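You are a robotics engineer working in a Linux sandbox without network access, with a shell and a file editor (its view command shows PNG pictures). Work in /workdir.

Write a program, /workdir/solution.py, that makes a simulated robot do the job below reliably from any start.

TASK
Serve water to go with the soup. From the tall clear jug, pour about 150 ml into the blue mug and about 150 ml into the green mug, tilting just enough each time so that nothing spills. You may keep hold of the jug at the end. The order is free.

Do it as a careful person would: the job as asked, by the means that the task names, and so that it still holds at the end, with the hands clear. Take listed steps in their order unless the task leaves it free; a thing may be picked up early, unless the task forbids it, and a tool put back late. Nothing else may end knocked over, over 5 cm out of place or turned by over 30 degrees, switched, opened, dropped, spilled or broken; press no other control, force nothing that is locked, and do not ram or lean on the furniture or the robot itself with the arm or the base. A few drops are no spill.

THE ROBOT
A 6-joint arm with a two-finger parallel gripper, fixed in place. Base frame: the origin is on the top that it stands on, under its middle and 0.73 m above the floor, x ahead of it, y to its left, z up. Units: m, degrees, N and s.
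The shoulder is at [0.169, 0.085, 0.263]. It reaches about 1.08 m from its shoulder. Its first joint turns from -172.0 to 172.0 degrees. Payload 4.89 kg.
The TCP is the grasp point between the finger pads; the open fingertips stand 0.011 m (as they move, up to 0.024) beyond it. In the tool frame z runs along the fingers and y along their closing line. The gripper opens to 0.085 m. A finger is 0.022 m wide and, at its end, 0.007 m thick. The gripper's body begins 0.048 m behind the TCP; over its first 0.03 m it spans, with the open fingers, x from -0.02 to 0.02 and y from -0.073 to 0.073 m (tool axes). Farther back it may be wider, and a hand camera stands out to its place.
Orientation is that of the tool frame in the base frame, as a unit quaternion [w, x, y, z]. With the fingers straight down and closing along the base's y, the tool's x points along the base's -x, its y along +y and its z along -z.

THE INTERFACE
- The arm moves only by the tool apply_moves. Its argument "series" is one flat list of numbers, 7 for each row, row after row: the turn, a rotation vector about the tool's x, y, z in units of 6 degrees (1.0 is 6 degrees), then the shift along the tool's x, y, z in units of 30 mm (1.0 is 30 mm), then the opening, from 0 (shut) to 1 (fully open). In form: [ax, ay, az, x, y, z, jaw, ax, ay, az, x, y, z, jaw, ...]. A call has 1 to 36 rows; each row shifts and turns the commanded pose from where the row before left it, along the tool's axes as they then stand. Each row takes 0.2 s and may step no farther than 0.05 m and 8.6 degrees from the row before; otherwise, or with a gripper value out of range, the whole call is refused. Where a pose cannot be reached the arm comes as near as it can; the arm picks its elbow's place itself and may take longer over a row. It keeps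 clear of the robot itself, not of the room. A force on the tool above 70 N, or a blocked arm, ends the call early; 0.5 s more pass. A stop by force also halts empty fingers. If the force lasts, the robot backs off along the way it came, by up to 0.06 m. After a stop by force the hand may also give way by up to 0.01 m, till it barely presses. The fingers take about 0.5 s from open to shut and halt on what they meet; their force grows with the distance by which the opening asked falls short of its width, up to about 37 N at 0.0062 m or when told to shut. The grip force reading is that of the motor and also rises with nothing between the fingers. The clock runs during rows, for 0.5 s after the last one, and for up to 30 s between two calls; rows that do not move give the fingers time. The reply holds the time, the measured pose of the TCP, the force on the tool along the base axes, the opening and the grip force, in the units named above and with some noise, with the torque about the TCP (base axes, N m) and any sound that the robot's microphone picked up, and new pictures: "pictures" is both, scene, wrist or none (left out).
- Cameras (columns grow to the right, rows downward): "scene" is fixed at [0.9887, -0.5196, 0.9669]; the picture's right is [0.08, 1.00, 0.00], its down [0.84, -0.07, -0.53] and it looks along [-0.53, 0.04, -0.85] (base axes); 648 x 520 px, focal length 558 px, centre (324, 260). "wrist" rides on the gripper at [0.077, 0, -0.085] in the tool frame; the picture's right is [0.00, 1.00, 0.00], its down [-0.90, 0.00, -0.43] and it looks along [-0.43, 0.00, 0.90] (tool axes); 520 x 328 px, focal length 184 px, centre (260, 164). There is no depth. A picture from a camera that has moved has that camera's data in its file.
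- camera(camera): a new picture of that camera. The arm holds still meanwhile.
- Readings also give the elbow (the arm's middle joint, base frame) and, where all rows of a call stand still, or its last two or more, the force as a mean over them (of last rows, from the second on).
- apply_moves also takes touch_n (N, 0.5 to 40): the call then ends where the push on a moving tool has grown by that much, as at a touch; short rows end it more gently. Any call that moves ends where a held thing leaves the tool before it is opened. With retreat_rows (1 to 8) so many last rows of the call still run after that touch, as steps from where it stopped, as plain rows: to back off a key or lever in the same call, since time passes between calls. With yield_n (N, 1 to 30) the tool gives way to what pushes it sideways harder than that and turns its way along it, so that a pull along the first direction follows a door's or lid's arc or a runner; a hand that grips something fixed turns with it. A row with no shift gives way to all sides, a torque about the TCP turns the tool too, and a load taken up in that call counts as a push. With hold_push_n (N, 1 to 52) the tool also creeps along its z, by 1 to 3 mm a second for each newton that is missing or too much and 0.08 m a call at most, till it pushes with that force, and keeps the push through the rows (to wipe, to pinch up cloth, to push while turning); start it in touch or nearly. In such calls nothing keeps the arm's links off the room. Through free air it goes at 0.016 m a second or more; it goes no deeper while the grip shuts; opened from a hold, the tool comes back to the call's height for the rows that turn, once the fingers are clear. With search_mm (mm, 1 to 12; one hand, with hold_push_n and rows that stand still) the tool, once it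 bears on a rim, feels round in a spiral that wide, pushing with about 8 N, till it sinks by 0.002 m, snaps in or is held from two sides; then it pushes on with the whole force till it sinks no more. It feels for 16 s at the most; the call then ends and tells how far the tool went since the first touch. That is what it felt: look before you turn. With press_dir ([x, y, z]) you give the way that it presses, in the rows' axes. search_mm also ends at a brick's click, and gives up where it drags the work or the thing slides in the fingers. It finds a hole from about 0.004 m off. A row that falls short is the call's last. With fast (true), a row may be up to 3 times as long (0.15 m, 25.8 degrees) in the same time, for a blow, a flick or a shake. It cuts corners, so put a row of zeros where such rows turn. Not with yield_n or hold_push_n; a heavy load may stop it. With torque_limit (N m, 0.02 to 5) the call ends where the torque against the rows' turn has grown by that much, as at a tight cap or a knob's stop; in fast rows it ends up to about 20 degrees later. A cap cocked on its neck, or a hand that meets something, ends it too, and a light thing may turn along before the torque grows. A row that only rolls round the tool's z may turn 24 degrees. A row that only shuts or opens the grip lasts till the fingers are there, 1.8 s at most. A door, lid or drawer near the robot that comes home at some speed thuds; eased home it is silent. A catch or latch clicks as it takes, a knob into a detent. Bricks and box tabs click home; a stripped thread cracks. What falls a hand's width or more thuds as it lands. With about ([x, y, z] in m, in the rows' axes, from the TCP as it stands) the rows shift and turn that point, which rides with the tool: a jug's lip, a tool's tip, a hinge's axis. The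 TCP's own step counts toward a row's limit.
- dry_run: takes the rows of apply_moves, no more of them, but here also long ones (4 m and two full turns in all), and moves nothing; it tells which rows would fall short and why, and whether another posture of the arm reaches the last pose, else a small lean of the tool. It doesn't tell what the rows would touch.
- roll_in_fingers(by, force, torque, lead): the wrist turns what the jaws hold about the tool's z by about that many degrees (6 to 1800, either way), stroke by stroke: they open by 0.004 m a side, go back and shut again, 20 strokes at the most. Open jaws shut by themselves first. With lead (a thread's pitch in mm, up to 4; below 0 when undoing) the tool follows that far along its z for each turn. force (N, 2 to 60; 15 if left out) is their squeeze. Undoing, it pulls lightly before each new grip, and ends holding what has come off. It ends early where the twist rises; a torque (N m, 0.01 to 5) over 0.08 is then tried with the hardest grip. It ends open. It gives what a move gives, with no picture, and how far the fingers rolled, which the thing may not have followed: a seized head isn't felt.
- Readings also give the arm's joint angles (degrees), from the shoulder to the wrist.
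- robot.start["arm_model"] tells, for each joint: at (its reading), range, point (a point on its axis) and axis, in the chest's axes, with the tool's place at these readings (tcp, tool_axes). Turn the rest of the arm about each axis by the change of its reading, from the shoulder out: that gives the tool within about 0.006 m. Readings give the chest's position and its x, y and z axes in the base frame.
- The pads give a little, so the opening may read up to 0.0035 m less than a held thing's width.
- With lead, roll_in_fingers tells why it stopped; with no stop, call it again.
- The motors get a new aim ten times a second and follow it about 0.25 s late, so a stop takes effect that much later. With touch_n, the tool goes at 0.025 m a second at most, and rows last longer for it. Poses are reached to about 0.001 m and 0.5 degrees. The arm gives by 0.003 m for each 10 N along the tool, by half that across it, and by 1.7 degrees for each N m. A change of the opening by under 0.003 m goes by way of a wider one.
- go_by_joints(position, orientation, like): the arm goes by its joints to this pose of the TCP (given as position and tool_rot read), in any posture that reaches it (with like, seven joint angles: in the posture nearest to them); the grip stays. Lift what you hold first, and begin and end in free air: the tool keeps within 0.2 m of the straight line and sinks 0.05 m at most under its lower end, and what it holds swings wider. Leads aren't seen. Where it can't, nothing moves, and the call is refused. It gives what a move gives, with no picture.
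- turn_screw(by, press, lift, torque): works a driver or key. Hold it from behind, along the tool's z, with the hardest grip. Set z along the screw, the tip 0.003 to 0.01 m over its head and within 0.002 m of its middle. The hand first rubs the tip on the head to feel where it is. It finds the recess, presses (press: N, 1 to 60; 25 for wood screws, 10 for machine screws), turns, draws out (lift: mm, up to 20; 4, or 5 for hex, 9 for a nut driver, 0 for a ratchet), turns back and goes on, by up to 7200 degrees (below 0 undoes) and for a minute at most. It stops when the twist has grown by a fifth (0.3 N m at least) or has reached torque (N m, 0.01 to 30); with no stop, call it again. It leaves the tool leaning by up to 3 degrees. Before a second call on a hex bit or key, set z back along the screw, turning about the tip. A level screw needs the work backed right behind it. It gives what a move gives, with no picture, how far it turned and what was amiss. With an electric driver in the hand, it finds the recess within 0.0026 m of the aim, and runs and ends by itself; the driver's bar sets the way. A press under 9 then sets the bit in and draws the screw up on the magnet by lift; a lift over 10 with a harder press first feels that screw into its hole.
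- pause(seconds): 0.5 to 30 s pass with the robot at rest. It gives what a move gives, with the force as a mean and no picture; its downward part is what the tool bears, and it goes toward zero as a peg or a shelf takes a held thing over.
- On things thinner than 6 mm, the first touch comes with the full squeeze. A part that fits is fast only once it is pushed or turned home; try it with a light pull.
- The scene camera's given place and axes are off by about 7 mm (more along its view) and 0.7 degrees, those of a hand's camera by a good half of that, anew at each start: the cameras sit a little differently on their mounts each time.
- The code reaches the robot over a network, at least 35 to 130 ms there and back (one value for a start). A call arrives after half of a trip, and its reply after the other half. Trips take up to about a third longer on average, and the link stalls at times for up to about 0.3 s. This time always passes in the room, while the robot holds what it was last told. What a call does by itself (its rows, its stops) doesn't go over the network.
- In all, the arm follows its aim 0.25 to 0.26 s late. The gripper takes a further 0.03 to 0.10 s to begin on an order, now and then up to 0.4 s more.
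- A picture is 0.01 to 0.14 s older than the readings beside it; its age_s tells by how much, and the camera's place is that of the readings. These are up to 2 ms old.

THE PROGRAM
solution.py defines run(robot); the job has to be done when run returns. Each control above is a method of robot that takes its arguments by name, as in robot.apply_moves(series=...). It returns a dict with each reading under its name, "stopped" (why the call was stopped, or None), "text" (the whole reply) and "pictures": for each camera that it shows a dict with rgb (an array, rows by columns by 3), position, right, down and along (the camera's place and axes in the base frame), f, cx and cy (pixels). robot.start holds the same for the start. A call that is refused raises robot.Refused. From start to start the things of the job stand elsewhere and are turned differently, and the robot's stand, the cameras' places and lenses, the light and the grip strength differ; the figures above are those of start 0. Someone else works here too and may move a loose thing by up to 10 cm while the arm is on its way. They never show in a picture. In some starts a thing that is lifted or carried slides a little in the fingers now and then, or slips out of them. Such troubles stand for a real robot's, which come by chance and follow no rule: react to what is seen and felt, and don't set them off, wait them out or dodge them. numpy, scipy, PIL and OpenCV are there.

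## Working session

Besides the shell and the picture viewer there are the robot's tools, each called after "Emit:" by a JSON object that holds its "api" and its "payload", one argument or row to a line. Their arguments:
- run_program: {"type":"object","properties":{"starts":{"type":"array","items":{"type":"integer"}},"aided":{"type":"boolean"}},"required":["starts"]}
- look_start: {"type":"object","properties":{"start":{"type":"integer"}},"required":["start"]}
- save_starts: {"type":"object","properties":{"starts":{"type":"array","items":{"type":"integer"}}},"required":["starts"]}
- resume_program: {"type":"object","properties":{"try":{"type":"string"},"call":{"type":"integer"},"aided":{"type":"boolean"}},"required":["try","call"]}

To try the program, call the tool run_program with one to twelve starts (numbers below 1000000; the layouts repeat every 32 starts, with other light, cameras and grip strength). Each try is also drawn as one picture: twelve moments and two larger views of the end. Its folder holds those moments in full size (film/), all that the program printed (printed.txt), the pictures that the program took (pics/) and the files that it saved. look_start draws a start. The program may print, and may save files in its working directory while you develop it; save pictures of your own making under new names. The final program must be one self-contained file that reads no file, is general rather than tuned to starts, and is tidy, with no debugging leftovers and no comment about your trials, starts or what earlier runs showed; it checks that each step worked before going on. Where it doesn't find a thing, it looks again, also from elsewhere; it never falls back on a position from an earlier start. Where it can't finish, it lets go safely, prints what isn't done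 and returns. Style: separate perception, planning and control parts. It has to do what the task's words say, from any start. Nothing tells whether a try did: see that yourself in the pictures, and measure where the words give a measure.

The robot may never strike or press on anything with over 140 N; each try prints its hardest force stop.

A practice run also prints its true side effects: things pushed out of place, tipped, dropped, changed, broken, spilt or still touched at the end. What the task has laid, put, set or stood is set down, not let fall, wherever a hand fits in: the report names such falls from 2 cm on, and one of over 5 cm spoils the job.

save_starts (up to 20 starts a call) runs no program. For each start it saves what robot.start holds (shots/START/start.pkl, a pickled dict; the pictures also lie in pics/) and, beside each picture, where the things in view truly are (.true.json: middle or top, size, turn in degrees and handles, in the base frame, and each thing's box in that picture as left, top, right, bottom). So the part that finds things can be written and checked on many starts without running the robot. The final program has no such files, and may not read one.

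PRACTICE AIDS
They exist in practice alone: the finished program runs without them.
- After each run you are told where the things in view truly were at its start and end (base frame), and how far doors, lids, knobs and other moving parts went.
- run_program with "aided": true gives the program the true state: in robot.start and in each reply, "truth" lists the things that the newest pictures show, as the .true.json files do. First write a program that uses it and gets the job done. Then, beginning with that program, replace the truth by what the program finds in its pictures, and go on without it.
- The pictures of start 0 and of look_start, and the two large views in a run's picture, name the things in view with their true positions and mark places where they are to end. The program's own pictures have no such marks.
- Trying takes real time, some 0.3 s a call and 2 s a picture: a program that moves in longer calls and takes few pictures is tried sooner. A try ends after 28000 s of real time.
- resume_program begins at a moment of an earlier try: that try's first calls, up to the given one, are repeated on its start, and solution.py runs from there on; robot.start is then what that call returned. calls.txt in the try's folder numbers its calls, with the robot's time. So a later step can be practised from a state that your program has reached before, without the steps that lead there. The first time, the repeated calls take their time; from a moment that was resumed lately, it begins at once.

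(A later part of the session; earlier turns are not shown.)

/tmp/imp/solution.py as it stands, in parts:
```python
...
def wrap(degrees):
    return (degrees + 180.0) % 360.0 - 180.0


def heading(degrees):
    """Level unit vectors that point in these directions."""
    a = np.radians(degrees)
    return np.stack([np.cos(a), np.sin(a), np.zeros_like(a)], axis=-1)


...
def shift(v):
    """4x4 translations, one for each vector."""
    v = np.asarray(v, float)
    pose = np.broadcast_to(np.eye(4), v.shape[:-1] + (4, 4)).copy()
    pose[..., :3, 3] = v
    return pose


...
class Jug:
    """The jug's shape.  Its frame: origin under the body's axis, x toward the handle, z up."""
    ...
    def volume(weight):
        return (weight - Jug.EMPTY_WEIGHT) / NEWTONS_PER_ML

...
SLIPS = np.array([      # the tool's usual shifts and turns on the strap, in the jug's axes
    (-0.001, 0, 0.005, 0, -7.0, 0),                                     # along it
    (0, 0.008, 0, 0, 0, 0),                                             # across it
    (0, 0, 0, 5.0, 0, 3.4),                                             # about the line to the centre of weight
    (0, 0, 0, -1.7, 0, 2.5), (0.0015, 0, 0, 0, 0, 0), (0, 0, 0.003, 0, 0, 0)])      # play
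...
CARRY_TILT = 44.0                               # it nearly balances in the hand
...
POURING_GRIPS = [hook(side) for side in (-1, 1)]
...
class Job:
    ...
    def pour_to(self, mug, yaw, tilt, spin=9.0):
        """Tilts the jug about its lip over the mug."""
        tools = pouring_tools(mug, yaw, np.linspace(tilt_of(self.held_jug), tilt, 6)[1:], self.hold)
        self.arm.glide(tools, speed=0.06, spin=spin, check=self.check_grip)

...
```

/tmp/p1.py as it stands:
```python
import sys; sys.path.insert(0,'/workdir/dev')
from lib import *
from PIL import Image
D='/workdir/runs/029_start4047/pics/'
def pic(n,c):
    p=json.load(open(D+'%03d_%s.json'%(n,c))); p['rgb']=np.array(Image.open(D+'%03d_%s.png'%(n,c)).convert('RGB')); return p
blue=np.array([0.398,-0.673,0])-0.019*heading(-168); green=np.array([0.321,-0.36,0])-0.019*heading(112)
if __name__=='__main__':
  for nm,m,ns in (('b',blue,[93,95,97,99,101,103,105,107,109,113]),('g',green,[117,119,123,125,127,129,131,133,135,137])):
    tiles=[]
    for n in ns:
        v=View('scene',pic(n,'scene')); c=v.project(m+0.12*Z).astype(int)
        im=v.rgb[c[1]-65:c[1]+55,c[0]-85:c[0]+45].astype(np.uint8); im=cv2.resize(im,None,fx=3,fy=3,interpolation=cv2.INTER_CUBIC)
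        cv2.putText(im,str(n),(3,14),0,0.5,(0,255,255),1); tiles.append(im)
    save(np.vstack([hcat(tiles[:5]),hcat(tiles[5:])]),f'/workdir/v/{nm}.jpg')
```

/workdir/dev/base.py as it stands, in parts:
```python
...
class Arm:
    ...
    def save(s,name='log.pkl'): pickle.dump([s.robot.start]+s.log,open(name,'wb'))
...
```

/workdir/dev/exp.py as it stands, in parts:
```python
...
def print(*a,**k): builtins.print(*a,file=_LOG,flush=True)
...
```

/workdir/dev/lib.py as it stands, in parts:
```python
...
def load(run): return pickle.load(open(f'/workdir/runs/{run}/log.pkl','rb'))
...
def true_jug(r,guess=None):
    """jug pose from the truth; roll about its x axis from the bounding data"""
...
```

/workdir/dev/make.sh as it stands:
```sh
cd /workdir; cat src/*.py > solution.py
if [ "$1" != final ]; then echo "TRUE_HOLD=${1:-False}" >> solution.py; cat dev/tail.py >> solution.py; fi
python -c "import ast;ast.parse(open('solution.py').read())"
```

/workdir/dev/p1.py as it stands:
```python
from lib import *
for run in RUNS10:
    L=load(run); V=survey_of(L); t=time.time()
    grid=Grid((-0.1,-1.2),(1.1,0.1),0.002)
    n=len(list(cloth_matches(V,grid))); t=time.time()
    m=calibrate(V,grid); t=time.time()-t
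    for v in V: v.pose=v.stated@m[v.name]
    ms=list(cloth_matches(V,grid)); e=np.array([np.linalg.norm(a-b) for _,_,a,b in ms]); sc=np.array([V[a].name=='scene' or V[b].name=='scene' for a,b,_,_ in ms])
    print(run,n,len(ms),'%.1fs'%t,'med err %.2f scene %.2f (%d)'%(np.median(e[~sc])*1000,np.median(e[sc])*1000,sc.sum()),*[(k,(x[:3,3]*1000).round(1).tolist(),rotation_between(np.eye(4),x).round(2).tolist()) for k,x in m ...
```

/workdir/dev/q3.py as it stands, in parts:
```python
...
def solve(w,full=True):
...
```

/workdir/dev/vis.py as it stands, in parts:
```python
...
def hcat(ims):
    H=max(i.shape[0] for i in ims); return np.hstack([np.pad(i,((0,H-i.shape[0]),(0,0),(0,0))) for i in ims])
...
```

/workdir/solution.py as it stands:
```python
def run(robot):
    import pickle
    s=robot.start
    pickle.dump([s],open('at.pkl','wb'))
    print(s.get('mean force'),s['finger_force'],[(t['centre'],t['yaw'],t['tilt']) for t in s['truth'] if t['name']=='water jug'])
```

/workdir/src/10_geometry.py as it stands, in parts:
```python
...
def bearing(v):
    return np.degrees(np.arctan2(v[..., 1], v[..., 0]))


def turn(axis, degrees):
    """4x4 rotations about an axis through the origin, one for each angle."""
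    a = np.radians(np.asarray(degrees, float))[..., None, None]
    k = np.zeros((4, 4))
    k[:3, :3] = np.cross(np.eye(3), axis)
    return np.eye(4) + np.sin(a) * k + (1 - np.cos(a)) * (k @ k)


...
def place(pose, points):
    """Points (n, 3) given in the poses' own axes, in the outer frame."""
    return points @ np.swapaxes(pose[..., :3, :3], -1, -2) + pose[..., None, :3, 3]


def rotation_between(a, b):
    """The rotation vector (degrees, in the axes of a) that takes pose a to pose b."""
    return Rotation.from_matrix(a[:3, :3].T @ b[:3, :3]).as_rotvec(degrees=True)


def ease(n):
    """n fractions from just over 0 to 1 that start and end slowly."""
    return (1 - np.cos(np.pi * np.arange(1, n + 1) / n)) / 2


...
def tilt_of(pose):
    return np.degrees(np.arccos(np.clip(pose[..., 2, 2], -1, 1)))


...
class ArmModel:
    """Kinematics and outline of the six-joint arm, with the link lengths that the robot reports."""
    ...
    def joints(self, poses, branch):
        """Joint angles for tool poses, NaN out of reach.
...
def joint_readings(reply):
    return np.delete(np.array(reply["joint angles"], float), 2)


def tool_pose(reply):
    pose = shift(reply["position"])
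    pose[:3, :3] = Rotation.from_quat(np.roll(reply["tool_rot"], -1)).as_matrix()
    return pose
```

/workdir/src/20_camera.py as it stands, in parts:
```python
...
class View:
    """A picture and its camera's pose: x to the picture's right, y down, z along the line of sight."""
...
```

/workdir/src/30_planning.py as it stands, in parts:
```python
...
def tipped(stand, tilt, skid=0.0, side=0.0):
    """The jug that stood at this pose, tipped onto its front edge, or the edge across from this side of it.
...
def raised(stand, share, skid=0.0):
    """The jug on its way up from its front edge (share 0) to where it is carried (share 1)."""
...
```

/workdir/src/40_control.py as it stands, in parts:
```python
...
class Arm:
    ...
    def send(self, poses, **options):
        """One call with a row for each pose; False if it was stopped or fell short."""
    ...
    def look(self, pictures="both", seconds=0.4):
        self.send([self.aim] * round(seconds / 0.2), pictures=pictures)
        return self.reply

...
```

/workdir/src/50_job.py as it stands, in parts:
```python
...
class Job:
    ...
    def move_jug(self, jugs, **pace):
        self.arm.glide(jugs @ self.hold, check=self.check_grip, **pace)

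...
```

```bash
cd /workdir; bash dev/make.sh final; export OMP_NUM_THREADS=1; cat > /tmp/p4.py <<'E'
import sys; sys.path.insert(0,'/tmp')
exec(open('/tmp/p1.py').read().split("if __name__")[0])
np.set_printoptions(suppress=True,precision=1,linewidth=200)
def slips(g,h): return np.linalg.solve(SLIPS.T,np.r_[h[:3,3]-g[:3,3],g[:3,:3]@rotation_between(g,h)])
A=pickle.load(open('/workdir/runs/030_start4047/at.pkl','rb')); B=pickle.load(open('/workdir/runs/032_start4047/at.pkl','rb'))
H=[]
for r in (B[0],A[0],A[1]):
    h=np.linalg.inv(true_jug(r))@tool_pose(r); H.append(h)
    g=min(POURING_GRIPS,key=lambda g:np.linalg.norm(rotation_between(g.pose,h))); print(slips(g.pose,h))
cam=np.linalg.inv(tool_pose(A[1]))@View('wrist',A[1]['pictures']['wrist']).stated
for m,h,ns in ((blue,H[0],[93,95,97,99,101,103,105,107,109,113]),(green,H[2],[117,119,121,123,125,127,129,131,133,135,137,141])):
    for n in ns:
        T=View('wrist',pic(n,'wrist')).stated@np.linalg.inv(cam); J=T@np.linalg.inv(h); R=turn(Z,bearing(J[:3,1])-90)[:3,:3]
        print(n,'tilt %.1f yaw %.0f roll %.1f'%(tilt_of(J),bearing(J[:3,1])-90,np.degrees(np.arcsin(J[2,1]))),(place(J,Jug.LIP[None])[0]-m)@R*1000)
E
python /tmp/p4.py; grep -l -i spil runs/*/printed.txt runs/*/out.txt 2>/dev/null; ls runs | tr '\n' ' ' | cut -c1-1500; cat dev/exp.py | head -60
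```

```text
[-0.1 -0.5 -0.1 -0.1 -0.9  0.3]
[ 0.1 -0.4 -0.2  0.2 -0.4  0.3]
[ 0.1 -0.4 -0.2  0.2 -0.4  0.3]
93 tilt 44.4 yaw -119 roll -0.3 [  8.   -3.5 265.6]
95 tilt 65.0 yaw -119 roll -0.8 [  7.6  -4.  147.3]
97 tilt 67.1 yaw -119 roll -0.7 [  7.7  -3.5 140.5]
99 tilt 68.6 yaw -119 roll -0.6 [  8.8  -3.7 136.1]
101 tilt 69.9 yaw -120 roll -0.6 [  8.9  -2.8 131.7]
103 tilt 71.3 yaw -120 roll -1.0 [  8.7  -4.3 127.3]
105 tilt 72.4 yaw -120 roll -0.9 [  8.7  -3.5 126.2]
107 tilt 73.8 yaw -120 roll -0.7 [  9.   -3.6 125.3]
109 tilt 74.6 yaw -120 roll -0.6 [  9.1  -2.7 126. ]
113 tilt 44.7 yaw -119 roll -0.4 [  9.   -3.8 265.6]
117 tilt 43.3 yaw -59 roll 0.7 [  5.7  -0.  269.6]
119 tilt 68.5 yaw -59 roll -0.1 [  4.1  -1.3 134.9]
121 tilt 70.8 yaw -59 roll 0.1 [  4.8   0.3 128.1]
123 tilt 72.1 yaw -59 roll 0.1 [  4.   -0.2 128.1]
125 tilt 73.3 yaw -59 roll 0.0 [  4.4  -0.5 128.6]
127 tilt 74.4 yaw -58 roll -0.0 [  3.6  -0.3 128.7]
129 tilt 75.8 yaw -59 roll -0.1 [  3.4  -0.1 129.1]
131 tilt 77.2 yaw -59 roll -0.0 [  3.6   0.2 128.8]
133 tilt 78.2 yaw -59 roll -0.1 [  3.4  -0.  129.1]
135 tilt 79.2 yaw -59 roll -0.1 [  3.4   0.  128.6]
137 tilt 79.2 yaw -59 roll -0.1 [  3.4  -0.  128.7]
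141 tilt 43.4 yaw -59 roll 0.8 [  5.6  -0.3 269.9]
003_start24 004_start5 005_start2 005_start5 006_start0 006_start2 006_start34 006_start5 006_start66 006_start98 007_start2 007_start66 008_start2 008_start98 009_start13 009_start26 009_start29 009_start3 009_start34 009_start35 009_start36 009_start4 009_start45 009_start61 009_start7 009_start8 010_start0 010_start12 010_start13 010_start14 010_start18 010_start21 010_start35 010_start4 010_start45 010_start61 010_start8 010_start9 011_start0 012_start0 012_start1 012_start11 012_start13 012_start16 012_start2 012_start23 012_start25 012_start27 012_start30 012_start5 012_start8 013_start23 014_start23 015_start11 015_start16 015_start23 015_start5 016_start131 016_start132 016_start134 016_start135 016_start137 016_start138 016_start140 016_start142 016_start143 016_start145 016_start147 016_start148 017_start150 017_start152 017_start153 017_start154 017_start156 017_start157 017_start158 017_start159 019_start166 019_start169 019_start174 019_start183 020_start320 020_start321 020_start322 020_start328 020_start332 020_start333 020_start335 020_start336 020_start338 020_start341 020_start342 020_start347 021_start342 022_start342 023_start1003 023_start1036 023_start1101 023_start1138 023_start1207 023_start1244 023_start1309 023_start1346 023_start1415 023_start1452 023_start1517 023_start1554 024_start2051 024_start2084 024_start2117 024_start2150 024_start2185 024_start2218 024_start2254 024_start2289 024_start2323 024_start2356 024_start2392 024_start2425 025_start
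Z=np.array([0,0,1.])
def jug(r):
    j=[t for t in r['truth'] if t['name']=='water jug'][0]
    h=np.array([np.cos(np.radians(j['yaw'])),np.sin(np.radians(j['yaw'])),0])
    return np.array(j['centre'])*[1,1,0]-0.028*h,h,j
def show(A,tag):
    r=A.r; j=[t for t in r['truth'] if t['name']=='water jug']
    e=A.err()
    print(tag,'t',r['time'],'F',r.get('mean force',r['contact_force']),'T',r['wrist_torque'],'gap',r['finger_gap'],r['finger_force'],'err',e[0],e[1].round(1),*[(t['centre'],t['yaw'],t['tilt']) for t in j])
def goto(A,p,R):
    r=A.note(A.robot.go_by_joints(position=[float(x) for x in p],orientation=R2quat(R))); A.p,A.R=pose(r)
def lift_test(A,g):
    for dz in (0.006,0.012,0.025):
        A.line(g+dz*Z,step=0.003); A.hold(4); show(A,' lift %s'%dz)
    A.hold(15,pictures='both'); show(A,' held')
    A.line(g,step=0.003); show(A,' down')
import builtins
_LOG=open('out.txt','w')
def print(*a,**k): builtins.print(*a,file=_LOG,flush=True)
def jug_frame(r):
    """jug pose (origin foot centre, x to handle, z up) from the truth"""
    j=[t for t in r['truth'] if t['name']=='water jug'][0]
    c=np.array(j['centre']); d=np.array(j['handles'][0])-c
    hh=unit(d*[1,1,0]) if j['tilt']<50 else np.array([np.cos(np.radians(j['yaw'])),np.sin(np.radians(j['yaw'])),0])
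    el=np.degrees(np.arctan2(d[2],d@hh))-np.degrees(np.arctan2(0.029,0.081))
    return c,hh,el,j
def turn_about(A,pt,axis,deg,shift=(0,0,0),step=3,**kw):
    n=max(1,int(np.ceil(max(abs(deg)/step,np.linalg.norm(shift)/0.01)))); p,R=A.p,A.R
    return A.follow([(pt+rot(axis,deg*t)@(p-pt)+np.array(shift)*t,rot(axis,deg*t)@R) for t in np.arange(1,n+1)/n],**kw)
def hold_test(A,name,rt,zt,up,beta,yaw,dep,j0,j1,tilts=(20,40,55,65,40,0)):
    c,h,j=jug(A.r); n=np.cross(Z,h)
    y=h*np.cos(np.radians(up))+Z*np.sin(np.radians(up)); x=np.cross(y,-n)
    if x@(Z+h*0.9)<0: x=-x
    z=-n*np.cos(np.radians(beta))-x*np.sin(np.radians(beta))
    R=frame(z,x); R=rot(R[:,0],yaw*np.sign(np.cross(R[:,0],z)@-h))@R; z=R[:,2]
    g=c+rt*h+zt*Z+dep*z; pre=g-0.08*z
    goto(A,[pre[0],pre[1],0.35],R)
    A.line(pre,R,jaw=j0); A.line(g,R,step=0.01,touch_n=5); print(name,'short',np.linalg.norm(A.p-g).round(4)); g=A.p
    A.hold(1,jaw=(j0+j1)/2); A.hold(5,jaw=j1); show(A,' shut'); R0=A.R
    def rel(tag):
        cc,hh,el,j=jug_frame(A.r); p,R=pose(A.r); tool=np.degrees(Rot.from_matrix(R@R0.T).as_rotvec())@-n
        print(tag,'F',A.r['mean force'],'Tn %.2f'%(np.array(A.r['wrist_torque'])@-n),'gap',A.r['finger_gap'],A.r['finger_force'],'tool %.1f tilt %d (%.1f) yaw %d'%(tool,j['tilt'],el,j['yaw']),'handle in tool',(R.T@(np.array(j['handles'][0])-p)*1000).round(),'centre',(R.T@(cc-p)*1000).round(),'foot',j['foot_top_z'][0]); return el
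    rel('  0')
    for k in range(4):
        el=jug_frame(A.r)[2]
        turn_about(A,A.p,-n,-el,shift=(0,0,0.012),step=2); A.hold(4); el=rel('  up')
    A.line(A.p+0.06*Z,step=0.01); A.hold(4,pictures='both'); cur=rel('  high')
    for t in tilts:
        turn_about(A,A.p,-n,t-cur if t<60 else min(t-cur,12)); A.hold(5,**({'pictures':'both'} if t==65 else {})); cur=rel('  tilt %d'%t)
    turn_about(A,A.p,-n,-cur); A.hold(3)
    j=jug_frame(A.r)[3]
    A.line(A.p-(j['foot_top_z'][0]+0.003)*Z,step=0.008); A.line(A.p,R0,ang=2); A.hold(3); show(A,' down')
    A.hold(2,jaw=(j0+j1)/2);A.hold(4,jaw=j0); A.line(A.p-0.08*z,step=0.015); A.line([A.p[0],A.p[1],0.35],pictures='scene'); show(A,' off')
```

```bash
cd /workdir; cat > dev/spill.py <<'E'


def _setup(robot):
    import time
    job=Job(robot); arm=job.arm; arm.jaw=0.0
    s=robot.start
    j=[t for t in s['truth'] if t['name']=='water jug'][0]
    c,h=np.array(j['centre']),np.array(j['handles'][0]); C,H=np.array([0.0238,0,0.105]),np.array([0.1048,0,0.134])
    def pose(v): return shift(v[:3])@turn(Z,v[3])@turn(Y,-v[4])@turn(X,v[5])
    def res(v):
        T=pose(v); p=place(T,np.array([C,H]))
        return np.r_[(p[0]-c)/0.0004,(p[1]-h)/0.0004,(tilt_of(T)-j['tilt'])/0.4,wrap(bearing(T[:3,0])-j['yaw'])/0.4,v[5]/5.0]
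    J=pose(least_squares(res,np.r_[c-[0,0,0.08],j['yaw'],j['tilt'],0.]).x)
    job.hold=np.linalg.inv(J)@arm.aim
    job.grip=min(POURING_GRIPS,key=lambda g:np.linalg.norm(rotation_between(g.pose,job.hold)))
    green=np.array([0.321,-0.36,0])-0.019*heading(112)
    return job,arm,green,bearing(J[:3,1])-90
E
bash dev/make.sh final; cat dev/spill.py >> solution.py; cat >> solution.py <<'E'
def run(robot):
    job,arm,mug,yaw=_setup(robot)
    print([round(Jug.volume(arm.load(5.0))) for _ in range(5)])
E
```

```text
(no output)
```

Emit:
{"api": "resume_program", "payload": {
  "try": "029_start4047",
  "call": 106,
  "aided": true
}}

```text
start 4047: the program ran to its end; ended at 359 s after 5 calls; force stops 0; side effects: water jug tipped; spilled 6 ml or g; water jug is still touched; something was spilt; picture: runs/033_start4047/film.png
truly, at the start (base frame, m): water jug middle [0.552, -0.555, 0.105], turned -113.0 degrees; mug middle [0.398, -0.673, 0.048], turned -168.0 degrees; mug middle [0.321, -0.36, 0.048], turned 112.0 degrees
truly, at the end (base frame, m): water jug middle [0.394, -0.485, 0.189], turned -58.0 degrees; mug middle [0.398, -0.673, 0.048], turned -168.0 degrees; mug middle [0.321, -0.36, 0.048], turned 112.0 degrees; soup spoon middle [0.21, -0.557, 0.038], turned 132.0 degrees; soup bowl middle [0.23, -0.575, 0.028], turned 135.0 degrees; bread slice middle [0.126, -0.505, 0.03]; bread slice middle [0.103, -0.473, 0.039]; bread plate middle [0.12, -0.467, 0.019], turned 135.0 degrees; marrow piece middle [0.09, -0.602, 0.093], turned 135.0 degrees; marrow piece middle [0.068, -0.633, 0.092], turned 135.0 degrees; bread slice middle [0.071, -0.457, 0.029]; onion piece middle [0.038, -0.638, 0.093], turned 135.0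 degrees; tumbler middle [0.46, -0.813, 0.046], turned 135.0 degrees; side plate middle [0.212, -0.764, 0.011], turned 135.0 degrees; steel ladle middle [0.214, -0.844, 0.012], turned -81.0 degrees; glass serving bowl middle [0.01, -0.587, 0.056], turned 135.0 degrees
[379, 366, 376, 372, 369]
```

```bash
cd /workdir; bash dev/make.sh final; cat dev/spill.py >> solution.py; cat >> solution.py <<'E'
def run(robot):
    job,arm,mug,yaw=_setup(robot)
    job.pour_to(mug,yaw,CARRY_TILT)
    print([round(Jug.volume(arm.load(5.0))) for _ in range(2)])
E
```

```text
(no output)
```

Emit:
{"api": "resume_program", "payload": {
  "try": "029_start4047",
  "call": 106,
  "aided": true
}}

```text
start 4047: the program ran to its end; ended at 349 s after 3 calls; force stops 0; side effects: water jug tipped; spilled 5 ml or g; water jug is still touched; something was spilt; picture: runs/034_start4047/film.png
truly, at the start (base frame, m): water jug middle [0.552, -0.555, 0.105], turned -113.0 degrees; mug middle [0.398, -0.673, 0.048], turned -168.0 degrees; mug middle [0.321, -0.36, 0.048], turned 112.0 degrees
truly, at the end (base frame, m): water jug middle [0.403, -0.502, 0.252], turned -59.0 degrees; mug middle [0.398, -0.673, 0.048], turned -168.0 degrees; mug middle [0.321, -0.36, 0.048], turned 112.0 degrees; soup bowl middle [0.23, -0.575, 0.028], turned 135.0 degrees; soup spoon middle [0.21, -0.557, 0.038], turned 132.0 degrees; tumbler middle [0.46, -0.813, 0.046], turned 135.0 degrees; bread slice middle [0.126, -0.505, 0.03]; bread slice middle [0.103, -0.473, 0.039]; bread plate middle [0.12, -0.467, 0.019], turned 135.0 degrees; side plate middle [0.212, -0.764, 0.011], turned 135.0 degrees; steel ladle middle [0.214, -0.844, 0.012], turned -81.0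 degrees
[374, 381]
```

```bash
cd /workdir; bash dev/make.sh final
```

```text
(no output)
```

```bash
cd /workdir; cat > solution.py <<'E'
def run(robot):
    import pickle
    s=robot.start
    pickle.dump([s],open('at.pkl','wb'))
    print(s.get('mean force'),s['finger_force'],[(t['centre'],t['yaw'],t['tilt']) for t in s['truth'] if t['name']=='water jug'])
E
```

```text
(no output)
```

Emit:
{"api": "resume_program", "payload": {
  "try": "029_start4047",
  "call": 114,
  "aided": true
}}

```text
start 4047: the program ran to its end; ended at 368 s after 0 calls; force stops 0; side effects: water jug tipped; spilled 6 ml or g; water jug is still touched; picture: runs/035_start4047/film.png
truly, at the start (base frame, m): water jug middle [0.552, -0.555, 0.105], turned -113.0 degrees; mug middle [0.398, -0.673, 0.048], turned -168.0 degrees; mug middle [0.321, -0.36, 0.048], turned 112.0 degrees
truly, at the end (base frame, m): water jug middle [0.392, -0.482, 0.196], turned -57.0 degrees; mug middle [0.398, -0.673, 0.048], turned -168.0 degrees; mug middle [0.321, -0.36, 0.048], turned 112.0 degrees; soup spoon middle [0.21, -0.557, 0.038], turned 132.0 degrees; soup bowl middle [0.23, -0.575, 0.028], turned 135.0 degrees; bread slice middle [0.126, -0.505, 0.03]; bread slice middle [0.103, -0.473, 0.039]; bread plate middle [0.12, -0.467, 0.019], turned 135.0 degrees; marrow piece middle [0.09, -0.602, 0.093], turned 135.0 degrees; marrow piece middle [0.068, -0.633, 0.092], turned 135.0 degrees; onion piece middle [0.038, -0.638, 0.093], turned 135.0 degrees; tumbler middle [0.46, -0.813, 0.046], turned 135.0 degrees; tomato piece middle [0.014, -0.612, 0.09], turned 135.0 degrees; side plate middle [0.212, -0.764, 0.011], turned 135.0 degrees; steel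 ladle middle [0.214, -0.844, 0.012], turned -81.0 degrees; glass serving bowl middle [0.01, -0.587, 0.056], turned 135.0 degrees
[0.04, 0.09, -11.13] 32.3 [([0.392, -0.482, 0.196], -57.0, 79)]
```

```bash
cd /workdir; bash dev/make.sh final
```

```text
(no output)
```

```bash
cd /workdir; bash dev/make.sh final; cat dev/spill.py >> solution.py; cat >> solution.py <<'E'
def run(robot):
    job,arm,mug,yaw=_setup(robot)
    job.pour_to(mug,yaw,CARRY_TILT)
    print(arm.reply['time'],[round(Jug.volume(arm.load(5.0))) for _ in range(1)])
E
```

```text
(no output)
```

Emit:
{"api": "resume_program", "payload": {
  "try": "029_start4047",
  "call": 114,
  "aided": true
}}

```text
start 4047: the program ran to its end; ended at 381 s after 2 calls; force stops 0; side effects: water jug tipped; spilled 5 ml or g; water jug is still touched; picture: runs/036_start4047/film.png
truly, at the start (base frame, m): water jug middle [0.552, -0.555, 0.105], turned -113.0 degrees; mug middle [0.398, -0.673, 0.048], turned -168.0 degrees; mug middle [0.321, -0.36, 0.048], turned 112.0 degrees
truly, at the end (base frame, m): water jug middle [0.399, -0.503, 0.252], turned -61.0 degrees; mug middle [0.398, -0.673, 0.048], turned -168.0 degrees; mug middle [0.321, -0.36, 0.048], turned 112.0 degrees; soup bowl middle [0.23, -0.575, 0.028], turned 135.0 degrees; soup spoon middle [0.21, -0.557, 0.038], turned 132.0 degrees; tumbler middle [0.46, -0.813, 0.046], turned 135.0 degrees; bread slice middle [0.126, -0.505, 0.03]; bread slice middle [0.103, -0.473, 0.039]; bread plate middle [0.12, -0.467, 0.019], turned 135.0 degrees; side plate middle [0.212, -0.764, 0.011], turned 135.0 degrees; steel ladle middle [0.214, -0.844, 0.012], turned -81.0 degrees
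375.1 [274]
```

```bash
cd /workdir; bash dev/make.sh final; export OMP_NUM_THREADS=1; cat > /tmp/p5.py <<'E'
exec(open('/tmp/p1.py').read().split("if __name__")[0])
a=pic(0,'scene')['rgb']; b=np.array(Image.open('/workdir/runs/029_start4047/film/11_460s.png').convert('RGB')); print(a.shape,b.shape)
b=cv2.resize(b,a.shape[1::-1])
save(hcat([cv2.resize(x[200:500,100:440],None,fx=2.8,fy=2.8,interpolation=cv2.INTER_CUBIC) for x in (a,b)]),'/workdir/v/a.jpg')
E
python /tmp/p5.py
```

```text
(520, 648, 3) (400, 640, 3)
```

View /workdir/v/a.jpg

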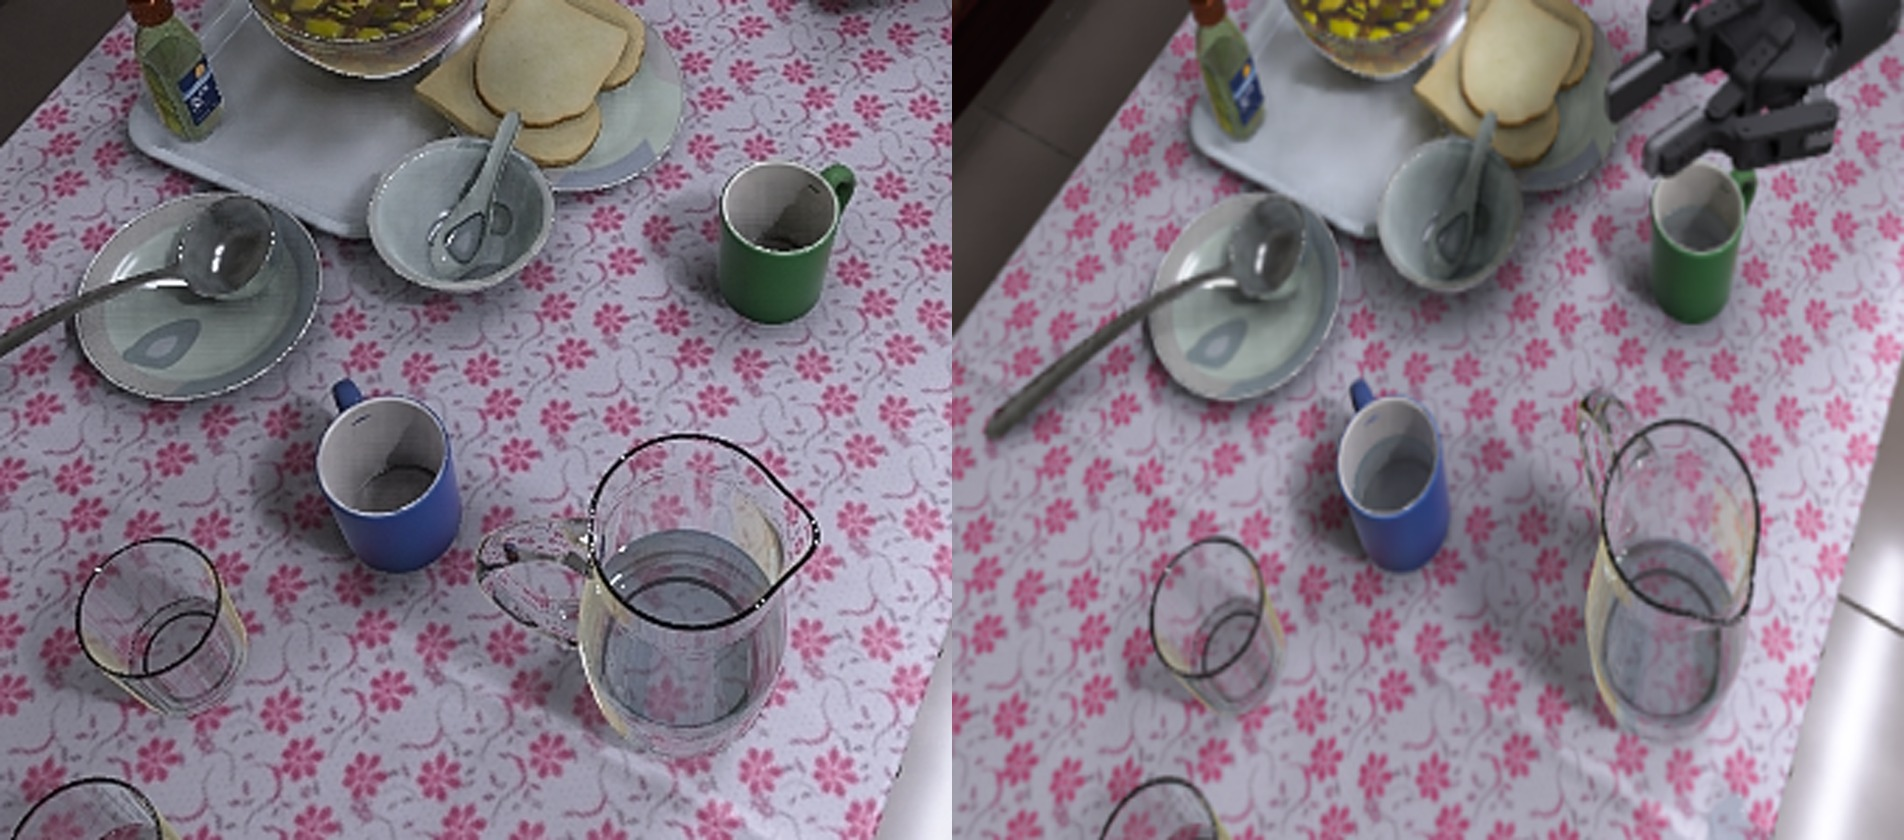

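```bash
cd /workdir; export OMP_NUM_THREADS=1; cat > /tmp/p6.py <<'E'
exec(open('/tmp/p1.py').read().split("if __name__")[0])
np.set_printoptions(suppress=True,precision=1,linewidth=200)
A=pickle.load(open('/workdir/runs/030_start4047/at.pkl','rb')); arm=ArmModel(A[0])
cam=np.linalg.inv(tool_pose(A[1]))@View('wrist',A[1]['pictures']['wrist']).stated
T={n:View('wrist',pic(n,'wrist')).stated@np.linalg.inv(cam) for n in (78,88,93,113,117,141,142,145,147)}
for n,t in T.items(): print(n,(t[:3,3]*1000),arm.joints(t,LEVEL))
tiles=[]
for n in (78,88,93,117,142,145,147):
    im=cv2.resize(pic(n,'scene')['rgb'][230:520,120:440],None,fx=1.55,fy=1.55,interpolation=cv2.INTER_CUBIC); cv2.putText(im,str(n),(3,14),0,0.5,(0,255,255),1); tiles.append(im)
b=np.array(Image.open('/workdir/runs/029_start4047/film/11_460s.png').convert('RGB'))[:,71:569]
tiles.append(cv2.resize(cv2.resize(b,(648,520))[230:520,120:440],None,fx=1.55,fy=1.55,interpolation=cv2.INTER_CUBIC))
save(np.vstack([hcat(tiles[:4]),hcat(tiles[4:])]),'/workdir/v/a.jpg')
L=load('031_start4047')
for i in list(range(64,74))+list(range(92,98))+list(range(118,128)):
    r=L[i]; print(i,r['call'],r['time'],len(r['args'].get('series',[]))//7,r['joint angles'],r['contact_force'],[l for l in r['text'].split('\n') if l.split(':')[0] not in r and 'pic' not in l][:3])
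E
python /tmp/p6.py
```

```text
78 [ 425.4 -424.5  141.2] [ -45.5   35.7  123.4   68.9 -134.9   -0.1]
88 [ 476.9 -474.9  333.4] [ -45.2   19.7  106.    35.4 -135.4  -43.9]
93 [ 321.3 -817.6  333.1] [-96.8  47.2  60.2  16.9 -23.4 -44.5]
113 [ 321.2 -818.4  333.8] [-96.8  47.4  59.6  16.1 -23.2 -45. ]
117 [ 412.5 -531.2  334.5] [-89.3  42.5  68.6  21.3  29.1 -43.7]
141 [ 412.8 -530.7  335.1] [-89.2  42.7  68.3  21.   29.3 -43.9]
142 [ 412.8 -530.6  335.1] [-89.2  42.7  68.3  21.   29.3 -43.9]
145 [ 569.7 -493.9  333.8] [ -45.3   24.    99.3   32.8 -119.7  -43.9]
147 [ 570.5 -494.1  244.6] [ -45.2   31.9  103.3   44.7 -119.7  -38.9]
64 apply_moves 134.3 5 [-49.8, 37.3, 0.0, 118.9, 65.8, -130.9, -0.2] [2.4, -0.8, 0.1] []
65 apply_moves 138.1 16 [-47.7, 33.5, 0.0, 115.7, 58.8, -132.9, -16.8] [1.3, 0.6, -8.9] []
66 apply_moves 141.8 16 [-45.0, 32.7, 0.0, 110.9, 53.4, -135.5, -33.9] [1.6, -1.0, -11.0] []
67 apply_moves 146.2 19 [-45.2, 19.6, 0.0, 106.0, 35.4, -135.4, -43.7] [0.4, 0.2, -13.9] []
68 pause 147.7 0 [-45.2, 19.6, 0.0, 106.0, 35.3, -135.4, -43.6] [-0.7, 0.2, -14.0] []
69 apply_moves 148.7 2 [-45.2, 19.6, 0.0, 106.0, 35.3, -135.4, -43.6] [0.0, -0.2, -14.1] []
70 apply_moves 157.1 34 [-96.6, 47.1, 0.0, 60.8, 18.4, -23.6, -43.4] [0.7, -0.4, -13.8] []
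71 pause 177.7 0 [-96.6, 47.3, 0.0, 60.6, 18.4, -23.6, -43.4] [0.1, -0.3, -15.0] []
72 apply_moves 178.7 2 [-96.6, 47.3, 0.0, 60.6, 18.4, -23.6, -43.4] [0.0, -1.0, -13.6] []
73 apply_moves 184.4 20 [-95.4, 47.0, 0.0, 71.1, 28.6, -24.5, -63.7] [-0.1, -0.4, -14.1] []
92 pause 267.5 0 [-96.2, 49.2, 0.0, 56.7, 15.7, -21.7, -45.7] [0.1, -0.5, -12.5] []
93 apply_moves 268.4 2 [-96.2, 49.2, 0.0, 56.7, 15.7, -21.7, -45.7] [0.1, 0.0, -12.8] []
94 apply_moves 275.9 28 [-88.2, 43.4, 0.0, 67.2, 20.1, 30.3, -46.0] [-0.7, -0.1, -13.5] []
95 pause 296.5 0 [-88.2, 43.4, 0.0, 67.2, 20.1, 30.3, -46.0] [0.6, -0.1, -12.7] []
96 apply_moves 297.4 2 [-88.2, 43.4, 0.0, 67.2, 20.1, 30.3, -46.0] [-0.9, -0.1, -11.9] []
97 apply_moves 303.8 23 [-89.1, 43.0, 0.0, 79.3, 31.5, 33.2, -70.2] [1.7, 0.2, -13.6] []
118 pause 398.7 0 [-86.9, 43.4, 0.0, 67.4, 20.2, 30.2, -48.4] [0.0, 0.1, -10.3] []
119 apply_moves 399.7 2 [-86.9, 43.4, 0.0, 67.4, 20.2, 30.2, -48.4] [0.0, -0.1, -10.8] []
120 apply_moves 402.1 2 [-86.9, 43.4, 0.0, 67.4, 20.2, 30.2, -48.4] [-0.6, 0.4, -11.7] []
121 apply_moves 409.0 22 [-78.1, 22.7, 0.0, 101.4, 33.9, -31.2, -47.9] [-0.1, 0.2, -11.6] []
122 apply_moves 414.0 22 [-47.4, 30.0, 0.0, 90.1, 29.9, -114.3, -47.6] [0.0, 0.0, -11.1] []
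123 apply_moves 415.0 2 [-47.4, 29.9, 0.0, 90.2, 30.0, -114.2, -47.6] [0.3, 1.1, -11.8] []
124 apply_moves 420.3 17 [-46.6, 37.5, 0.0, 92.1, 38.7, -116.5, -43.2] [0.1, -0.6, -12.0] []
125 apply_moves 421.2 2 [-46.6, 37.5, 0.0, 92.1, 38.6, -116.5, -43.1] [0.3, -0.1, -11.1] []
126 apply_moves 424.0 5 [-46.6, 38.7, 0.0, 92.6, 40.5, -116.5, -41.2] [0.5, 0.2, -11.1] []
127 apply_moves 427.6 27 [-46.6, 41.0, 0.0, 92.9, 42.8, -116.5, -39.7] [0.3, -0.3, -9.9] []
```

View /workdir/v/a.jpg

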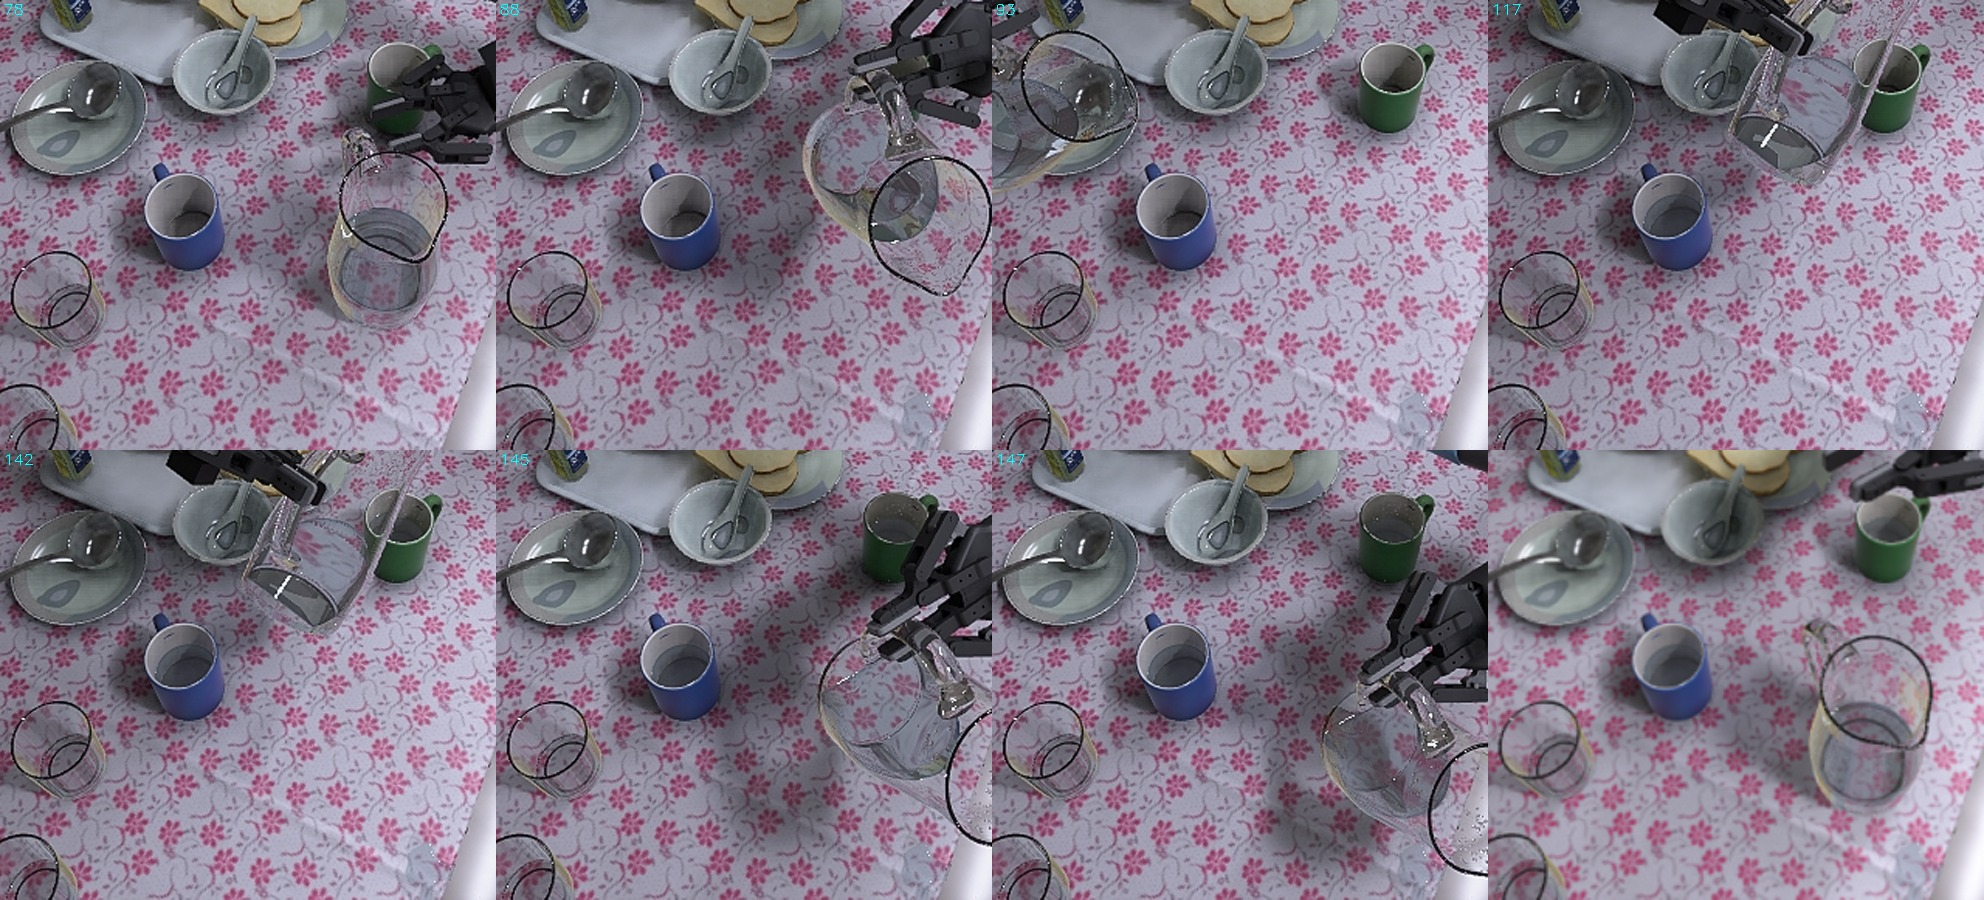

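```bash
cd /workdir; head -20 runs/031_start4047/out.txt; cat > solution.py <<'E'
def run(robot):
    import pickle
    s=robot.start
    r=robot.apply_moves(series=[0,0,0,0,0,0,0]*5,pictures='both')
    pickle.dump([s,r],open('at.pkl','wb'))
    for s in (s,r): print(s['position'],s['contact_force'],s['wrist_torque'],s['finger_force'],s['finger_gap'],[(t['centre'],t['yaw'],t['tilt'],t['foot_top_z']) for t in s['truth'] if t['name']=='water jug'])
E
```

```text
#0 t=0 real=0 survey
#26 t=42 real=44 look_closely
#31 t=59 real=56 take G2
#39 t=75 real=68 shove Shove(G2,-70.00,0.00)
#43 t=86 real=75 let_go
#43 t=86 real=75 stand_up
#51 t=99 real=84 look_closely
#56 t=111 real=93 take G1
#64 t=134 real=109 lift Lift(G1,0.50)
#69 t=149 real=122 fill blue
#69 t=149 real=122 come_over blue
#72 t=179 real=146 trickle blue 240.00
#93 t=268 real=501 fill green
#93 t=268 real=501 come_over green
#96 t=297 real=526 trickle green 300.00
#119 t=400 real=840 let_go
#119 t=400 real=840 set_down
   stopped: stopped in row 15: the force on the tool changed by as much as was asked; the commanded pose now lies on the row's line,
#127 t=428 real=865 stand_up
The blue mug has had 165 ml.
```

Emit:
{"api": "resume_program", "payload": {
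  "try": "029_start4047",
  "call": 66,
  "aided": true
}}

```text
start 4047: the program ran to its end; ended at 144 s after 1 calls; force stops 0; side effects: water jug is still touched; picture: runs/037_start4047/film.png
truly, at the start (base frame, m): water jug middle [0.552, -0.555, 0.105], turned -113.0 degrees; mug middle [0.398, -0.673, 0.048], turned -168.0 degrees; mug middle [0.321, -0.36, 0.048], turned 112.0 degrees
truly, at the end (base frame, m): water jug middle [0.524, -0.48, 0.129], turned -180.0 degrees; mug middle [0.398, -0.673, 0.048], turned -168.0 degrees; mug middle [0.321, -0.36, 0.048], turned 112.0 degrees; soup bowl middle [0.23, -0.575, 0.028], turned 135.0 degrees; soup spoon middle [0.21, -0.557, 0.038], turned 132.0 degrees; tumbler middle [0.46, -0.813, 0.046], turned 135.0 degrees; bread slice middle [0.126, -0.505, 0.03]; bread plate middle [0.12, -0.467, 0.019], turned 135.0 degrees; bread slice middle [0.103, -0.473, 0.039]; marrow piece middle [0.09, -0.602, 0.093], turned 135.0 degrees; tumbler middle [0.58, -0.863, 0.046], turned 135.0 degrees; side plate middle [0.212, -0.764, 0.011], turned 135.0 degrees; bread slice middle [0.071, -0.457, 0.029]; steel ladle middle [0.214, -0.844, 0.012], turned -81.0 degrees
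[0.4779, -0.4741, 0.2041] [1.4, 1.2, -10.8] [0.06, 0.32, 0.01] 32.8 0.0151 [([0.524, -0.48, 0.129], -180.0, 34, [-0.007, 0.266])]
[0.4778, -0.4742, 0.2041] [-0.5, 0.3, -11.6] [0.08, 0.29, 0.01] 32.4 0.0151 [([0.524, -0.48, 0.129], -180.0, 34, [-0.007, 0.266])]
```

Emit:
{"api": "resume_program", "payload": {
  "try": "029_start4047",
  "call": 67,
  "aided": true
}}

```text
start 4047: the program ran to its end; ended at 148 s after 1 calls; force stops 0; side effects: water jug tipped; spilled 5 ml or g; water jug is still touched; something was spilt; picture: runs/038_start4047/film.png
truly, at the start (base frame, m): water jug middle [0.552, -0.555, 0.105], turned -113.0 degrees; mug middle [0.398, -0.673, 0.048], turned -168.0 degrees; mug middle [0.321, -0.36, 0.048], turned 112.0 degrees
truly, at the end (base frame, m): water jug middle [0.509, -0.478, 0.253], turned 177.0 degrees; mug middle [0.398, -0.673, 0.048], turned -168.0 degrees; mug middle [0.321, -0.36, 0.048], turned 112.0 degrees; soup bowl middle [0.23, -0.575, 0.028], turned 135.0 degrees; soup spoon middle [0.21, -0.557, 0.038], turned 132.0 degrees
[0.4773, -0.4745, 0.3343] [1.4, 1.1, -14.2] [0.07, 0.25, 0.01] 32.8 0.0147 [([0.509, -0.478, 0.253], 177.0, 45, [0.116, 0.39])]
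[0.4775, -0.4746, 0.3342] [-0.6, 0.1, -14.4] [0.02, 0.32, 0.0] 32.2 0.0147 [([0.509, -0.478, 0.253], 177.0, 45, [0.116, 0.39])]
```

```bash
cd /workdir; bash dev/make.sh final
```

```text
(no output)
```

```bash
cd /workdir; cat > dev/spill2.py <<'E'


def _setup(robot):
    job=Job(robot); arm=job.arm; arm.jaw=0.0
    job.grip=POURING_GRIPS[1]; job.hold=job.grip.pose
    stand=arm.aim@np.linalg.inv(job.hold)@np.linalg.inv(tipped(np.eye(4),LANDING_TILT,0.5))
    return job,arm,stand
def _show(s):
    print(s['time'],s['position'],s['contact_force'],s['wrist_torque'],s['finger_force'],s['finger_gap'],[(t['centre'],t['handles'][0],t['yaw'],t['tilt']) for t in s['truth'] if t['name']=='water jug'],[l for l in s['text'].split('\n') if 'sound' in l or 'heard' in l])
E
bash dev/make.sh final; cat dev/spill2.py >> solution.py; cat >> solution.py <<'E'
def run(robot):
    import pickle
    job,arm,stand=_setup(robot); L=[]
    for s in ease(19):
        arm.send([raised(stand,s,0.5)@job.hold],pictures='scene'); _show(arm.reply); L.append(arm.reply)
    pickle.dump(L,open('at.pkl','wb'))
E
```

```text
(no output)
```

Emit:
{"api": "resume_program", "payload": {
  "try": "029_start4047",
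  "call": 66,
  "aided": true
}}

```text
start 4047: the program ran to its end; ended at 157 s after 19 calls; force stops 0; side effects: water jug tipped; spilled 7 ml or g; water jug is still touched; something was spilt; picture: runs/039_start4047/film.png
truly, at the start (base frame, m): water jug middle [0.552, -0.555, 0.105], turned -113.0 degrees; mug middle [0.398, -0.673, 0.048], turned -168.0 degrees; mug middle [0.321, -0.36, 0.048], turned 112.0 degrees
truly, at the end (base frame, m): water jug middle [0.509, -0.478, 0.252], turned 179.0 degrees; mug middle [0.398, -0.673, 0.048], turned -168.0 degrees; mug middle [0.321, -0.36, 0.048], turned 112.0 degrees; soup bowl middle [0.23, -0.575, 0.028], turned 135.0 degrees; soup spoon middle [0.21, -0.557, 0.038], turned 132.0 degrees
[]
144.3 [0.4777, -0.4752, 0.2123] [0.2, -0.3, -13.7] [0.11, 0.56, -0.03] 32.9 0.0151 [([0.522, -0.481, 0.136], [0.473, -0.482, 0.206], -180.0, 35)] []
145.2 [0.4781, -0.475, 0.219] [-0.5, -0.8, -12.7] [0.05, 0.46, 0.01] 32.4 0.0151 [([0.521, -0.481, 0.143], [0.473, -0.482, 0.213], -180.0, 36)] []
146.0 [0.4768, -0.4743, 0.2234] [-2.1, 0.3, -15.7] [0.02, 0.3, 0.0] 7.5 0.028 [([0.491, -0.481, 0.137], [0.474, -0.481, 0.221], 179.0, 59)] []
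146.8 [0.4773, -0.475, 0.2332] [1.1, 0.2, -14.6] [0.07, 0.39, -0.01] 32.8 0.0146 [([0.516, -0.482, 0.155], [0.473, -0.482, 0.229], -180.0, 40)] []
147.7 [0.4785, -0.4753, 0.2453] [0.9, -0.5, -12.8] [0.02, 0.3, -0.06] 32.5 0.0146 [([0.517, -0.482, 0.167], [0.474, -0.482, 0.241], 180.0, 40)] []
148.6 [0.4782, -0.4745, 0.2552] [0.4, -0.2, -14.0] [0.11, 0.32, -0.02] 32.9 0.0146 [([0.515, -0.482, 0.176], [0.474, -0.481, 0.251], 180.0, 41)] []
149.4 [0.4786, -0.4747, 0.2664] [0.4, 0.0, -13.0] [0.06, 0.31, -0.01] 32.4 0.0146 [([0.513, -0.482, 0.186], [0.474, -0.481, 0.262], 180.0, 43)] []
150.1 [0.4789, -0.4747, 0.2766] [0.0, -0.5, -14.9] [0.08, 0.34, 0.0] 32.5 0.0146 [([0.512, -0.481, 0.196], [0.474, -0.481, 0.272], -180.0, 44)] []
150.9 [0.4787, -0.4746, 0.2869] [0.4, -0.4, -14.1] [0.04, 0.34, -0.02] 32.7 0.0146 [([0.51, -0.482, 0.205], [0.474, -0.481, 0.282], 180.0, 45)] []
151.7 [0.4773, -0.4752, 0.2958] [-0.3, 0.3, -14.2] [0.05, 0.32, -0.02] 32.6 0.0146 [([0.509, -0.482, 0.214], [0.472, -0.482, 0.291], 180.0, 45)] []
152.4 [0.4785, -0.4754, 0.3053] [-0.1, -0.2, -13.4] [0.03, 0.32, 0.01] 32.9 0.0146 [([0.51, -0.478, 0.224], [0.473, -0.477, 0.301], 179.0, 45)] []
153.2 [0.4772, -0.4751, 0.313] [-0.2, -0.7, -14.1] [0.02, 0.33, 0.0] 32.9 0.0146 [([0.509, -0.478, 0.232], [0.472, -0.477, 0.309], 178.0, 45)] []
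154.0 [0.4774, -0.4751, 0.321] [-0.3, 0.3, -14.0] [0.03, 0.31, 0.03] 33.6 0.0146 [([0.509, -0.478, 0.24], [0.472, -0.477, 0.317], 178.0, 45)] []
154.7 [0.4775, -0.4751, 0.3264] [0.1, -0.2, -14.0] [0.02, 0.29, -0.02] 32.4 0.0146 [([0.509, -0.478, 0.245], [0.472, -0.477, 0.322], 178.0, 45)] []
155.5 [0.4776, -0.4752, 0.3304] [0.1, -0.2, -14.0] [0.06, 0.35, -0.01] 32.9 0.0146 [([0.509, -0.478, 0.249], [0.472, -0.477, 0.326], 179.0, 45)] []
156.4 [0.4776, -0.475, 0.3329] [0.5, 0.4, -13.4] [0.05, 0.3, -0.01] 32.8 0.0146 [([0.509, -0.478, 0.251], [0.472, -0.477, 0.328], 179.0, 45)] []
157.2 [0.4776, -0.4748, 0.3337] [0.1, -0.5, -13.6] [0.01, 0.34, -0.03] 33.4 0.0146 [([0.509, -0.478, 0.252], [0.473, -0.477, 0.329], 179.0, 45)] []
```

```bash
cd /workdir; bash dev/make.sh final; cat dev/spill2.py >> solution.py; cat >> solution.py <<'E'
def run(robot):
    job,arm,stand=_setup(robot)
    job.move_jug(raised(stand, np.linspace(0, 1, 11), 0.5), speed=0.06, spin=9.0)
    _show(arm.look()); _show(arm.look(seconds=2))
E
```

```text
(no output)
```

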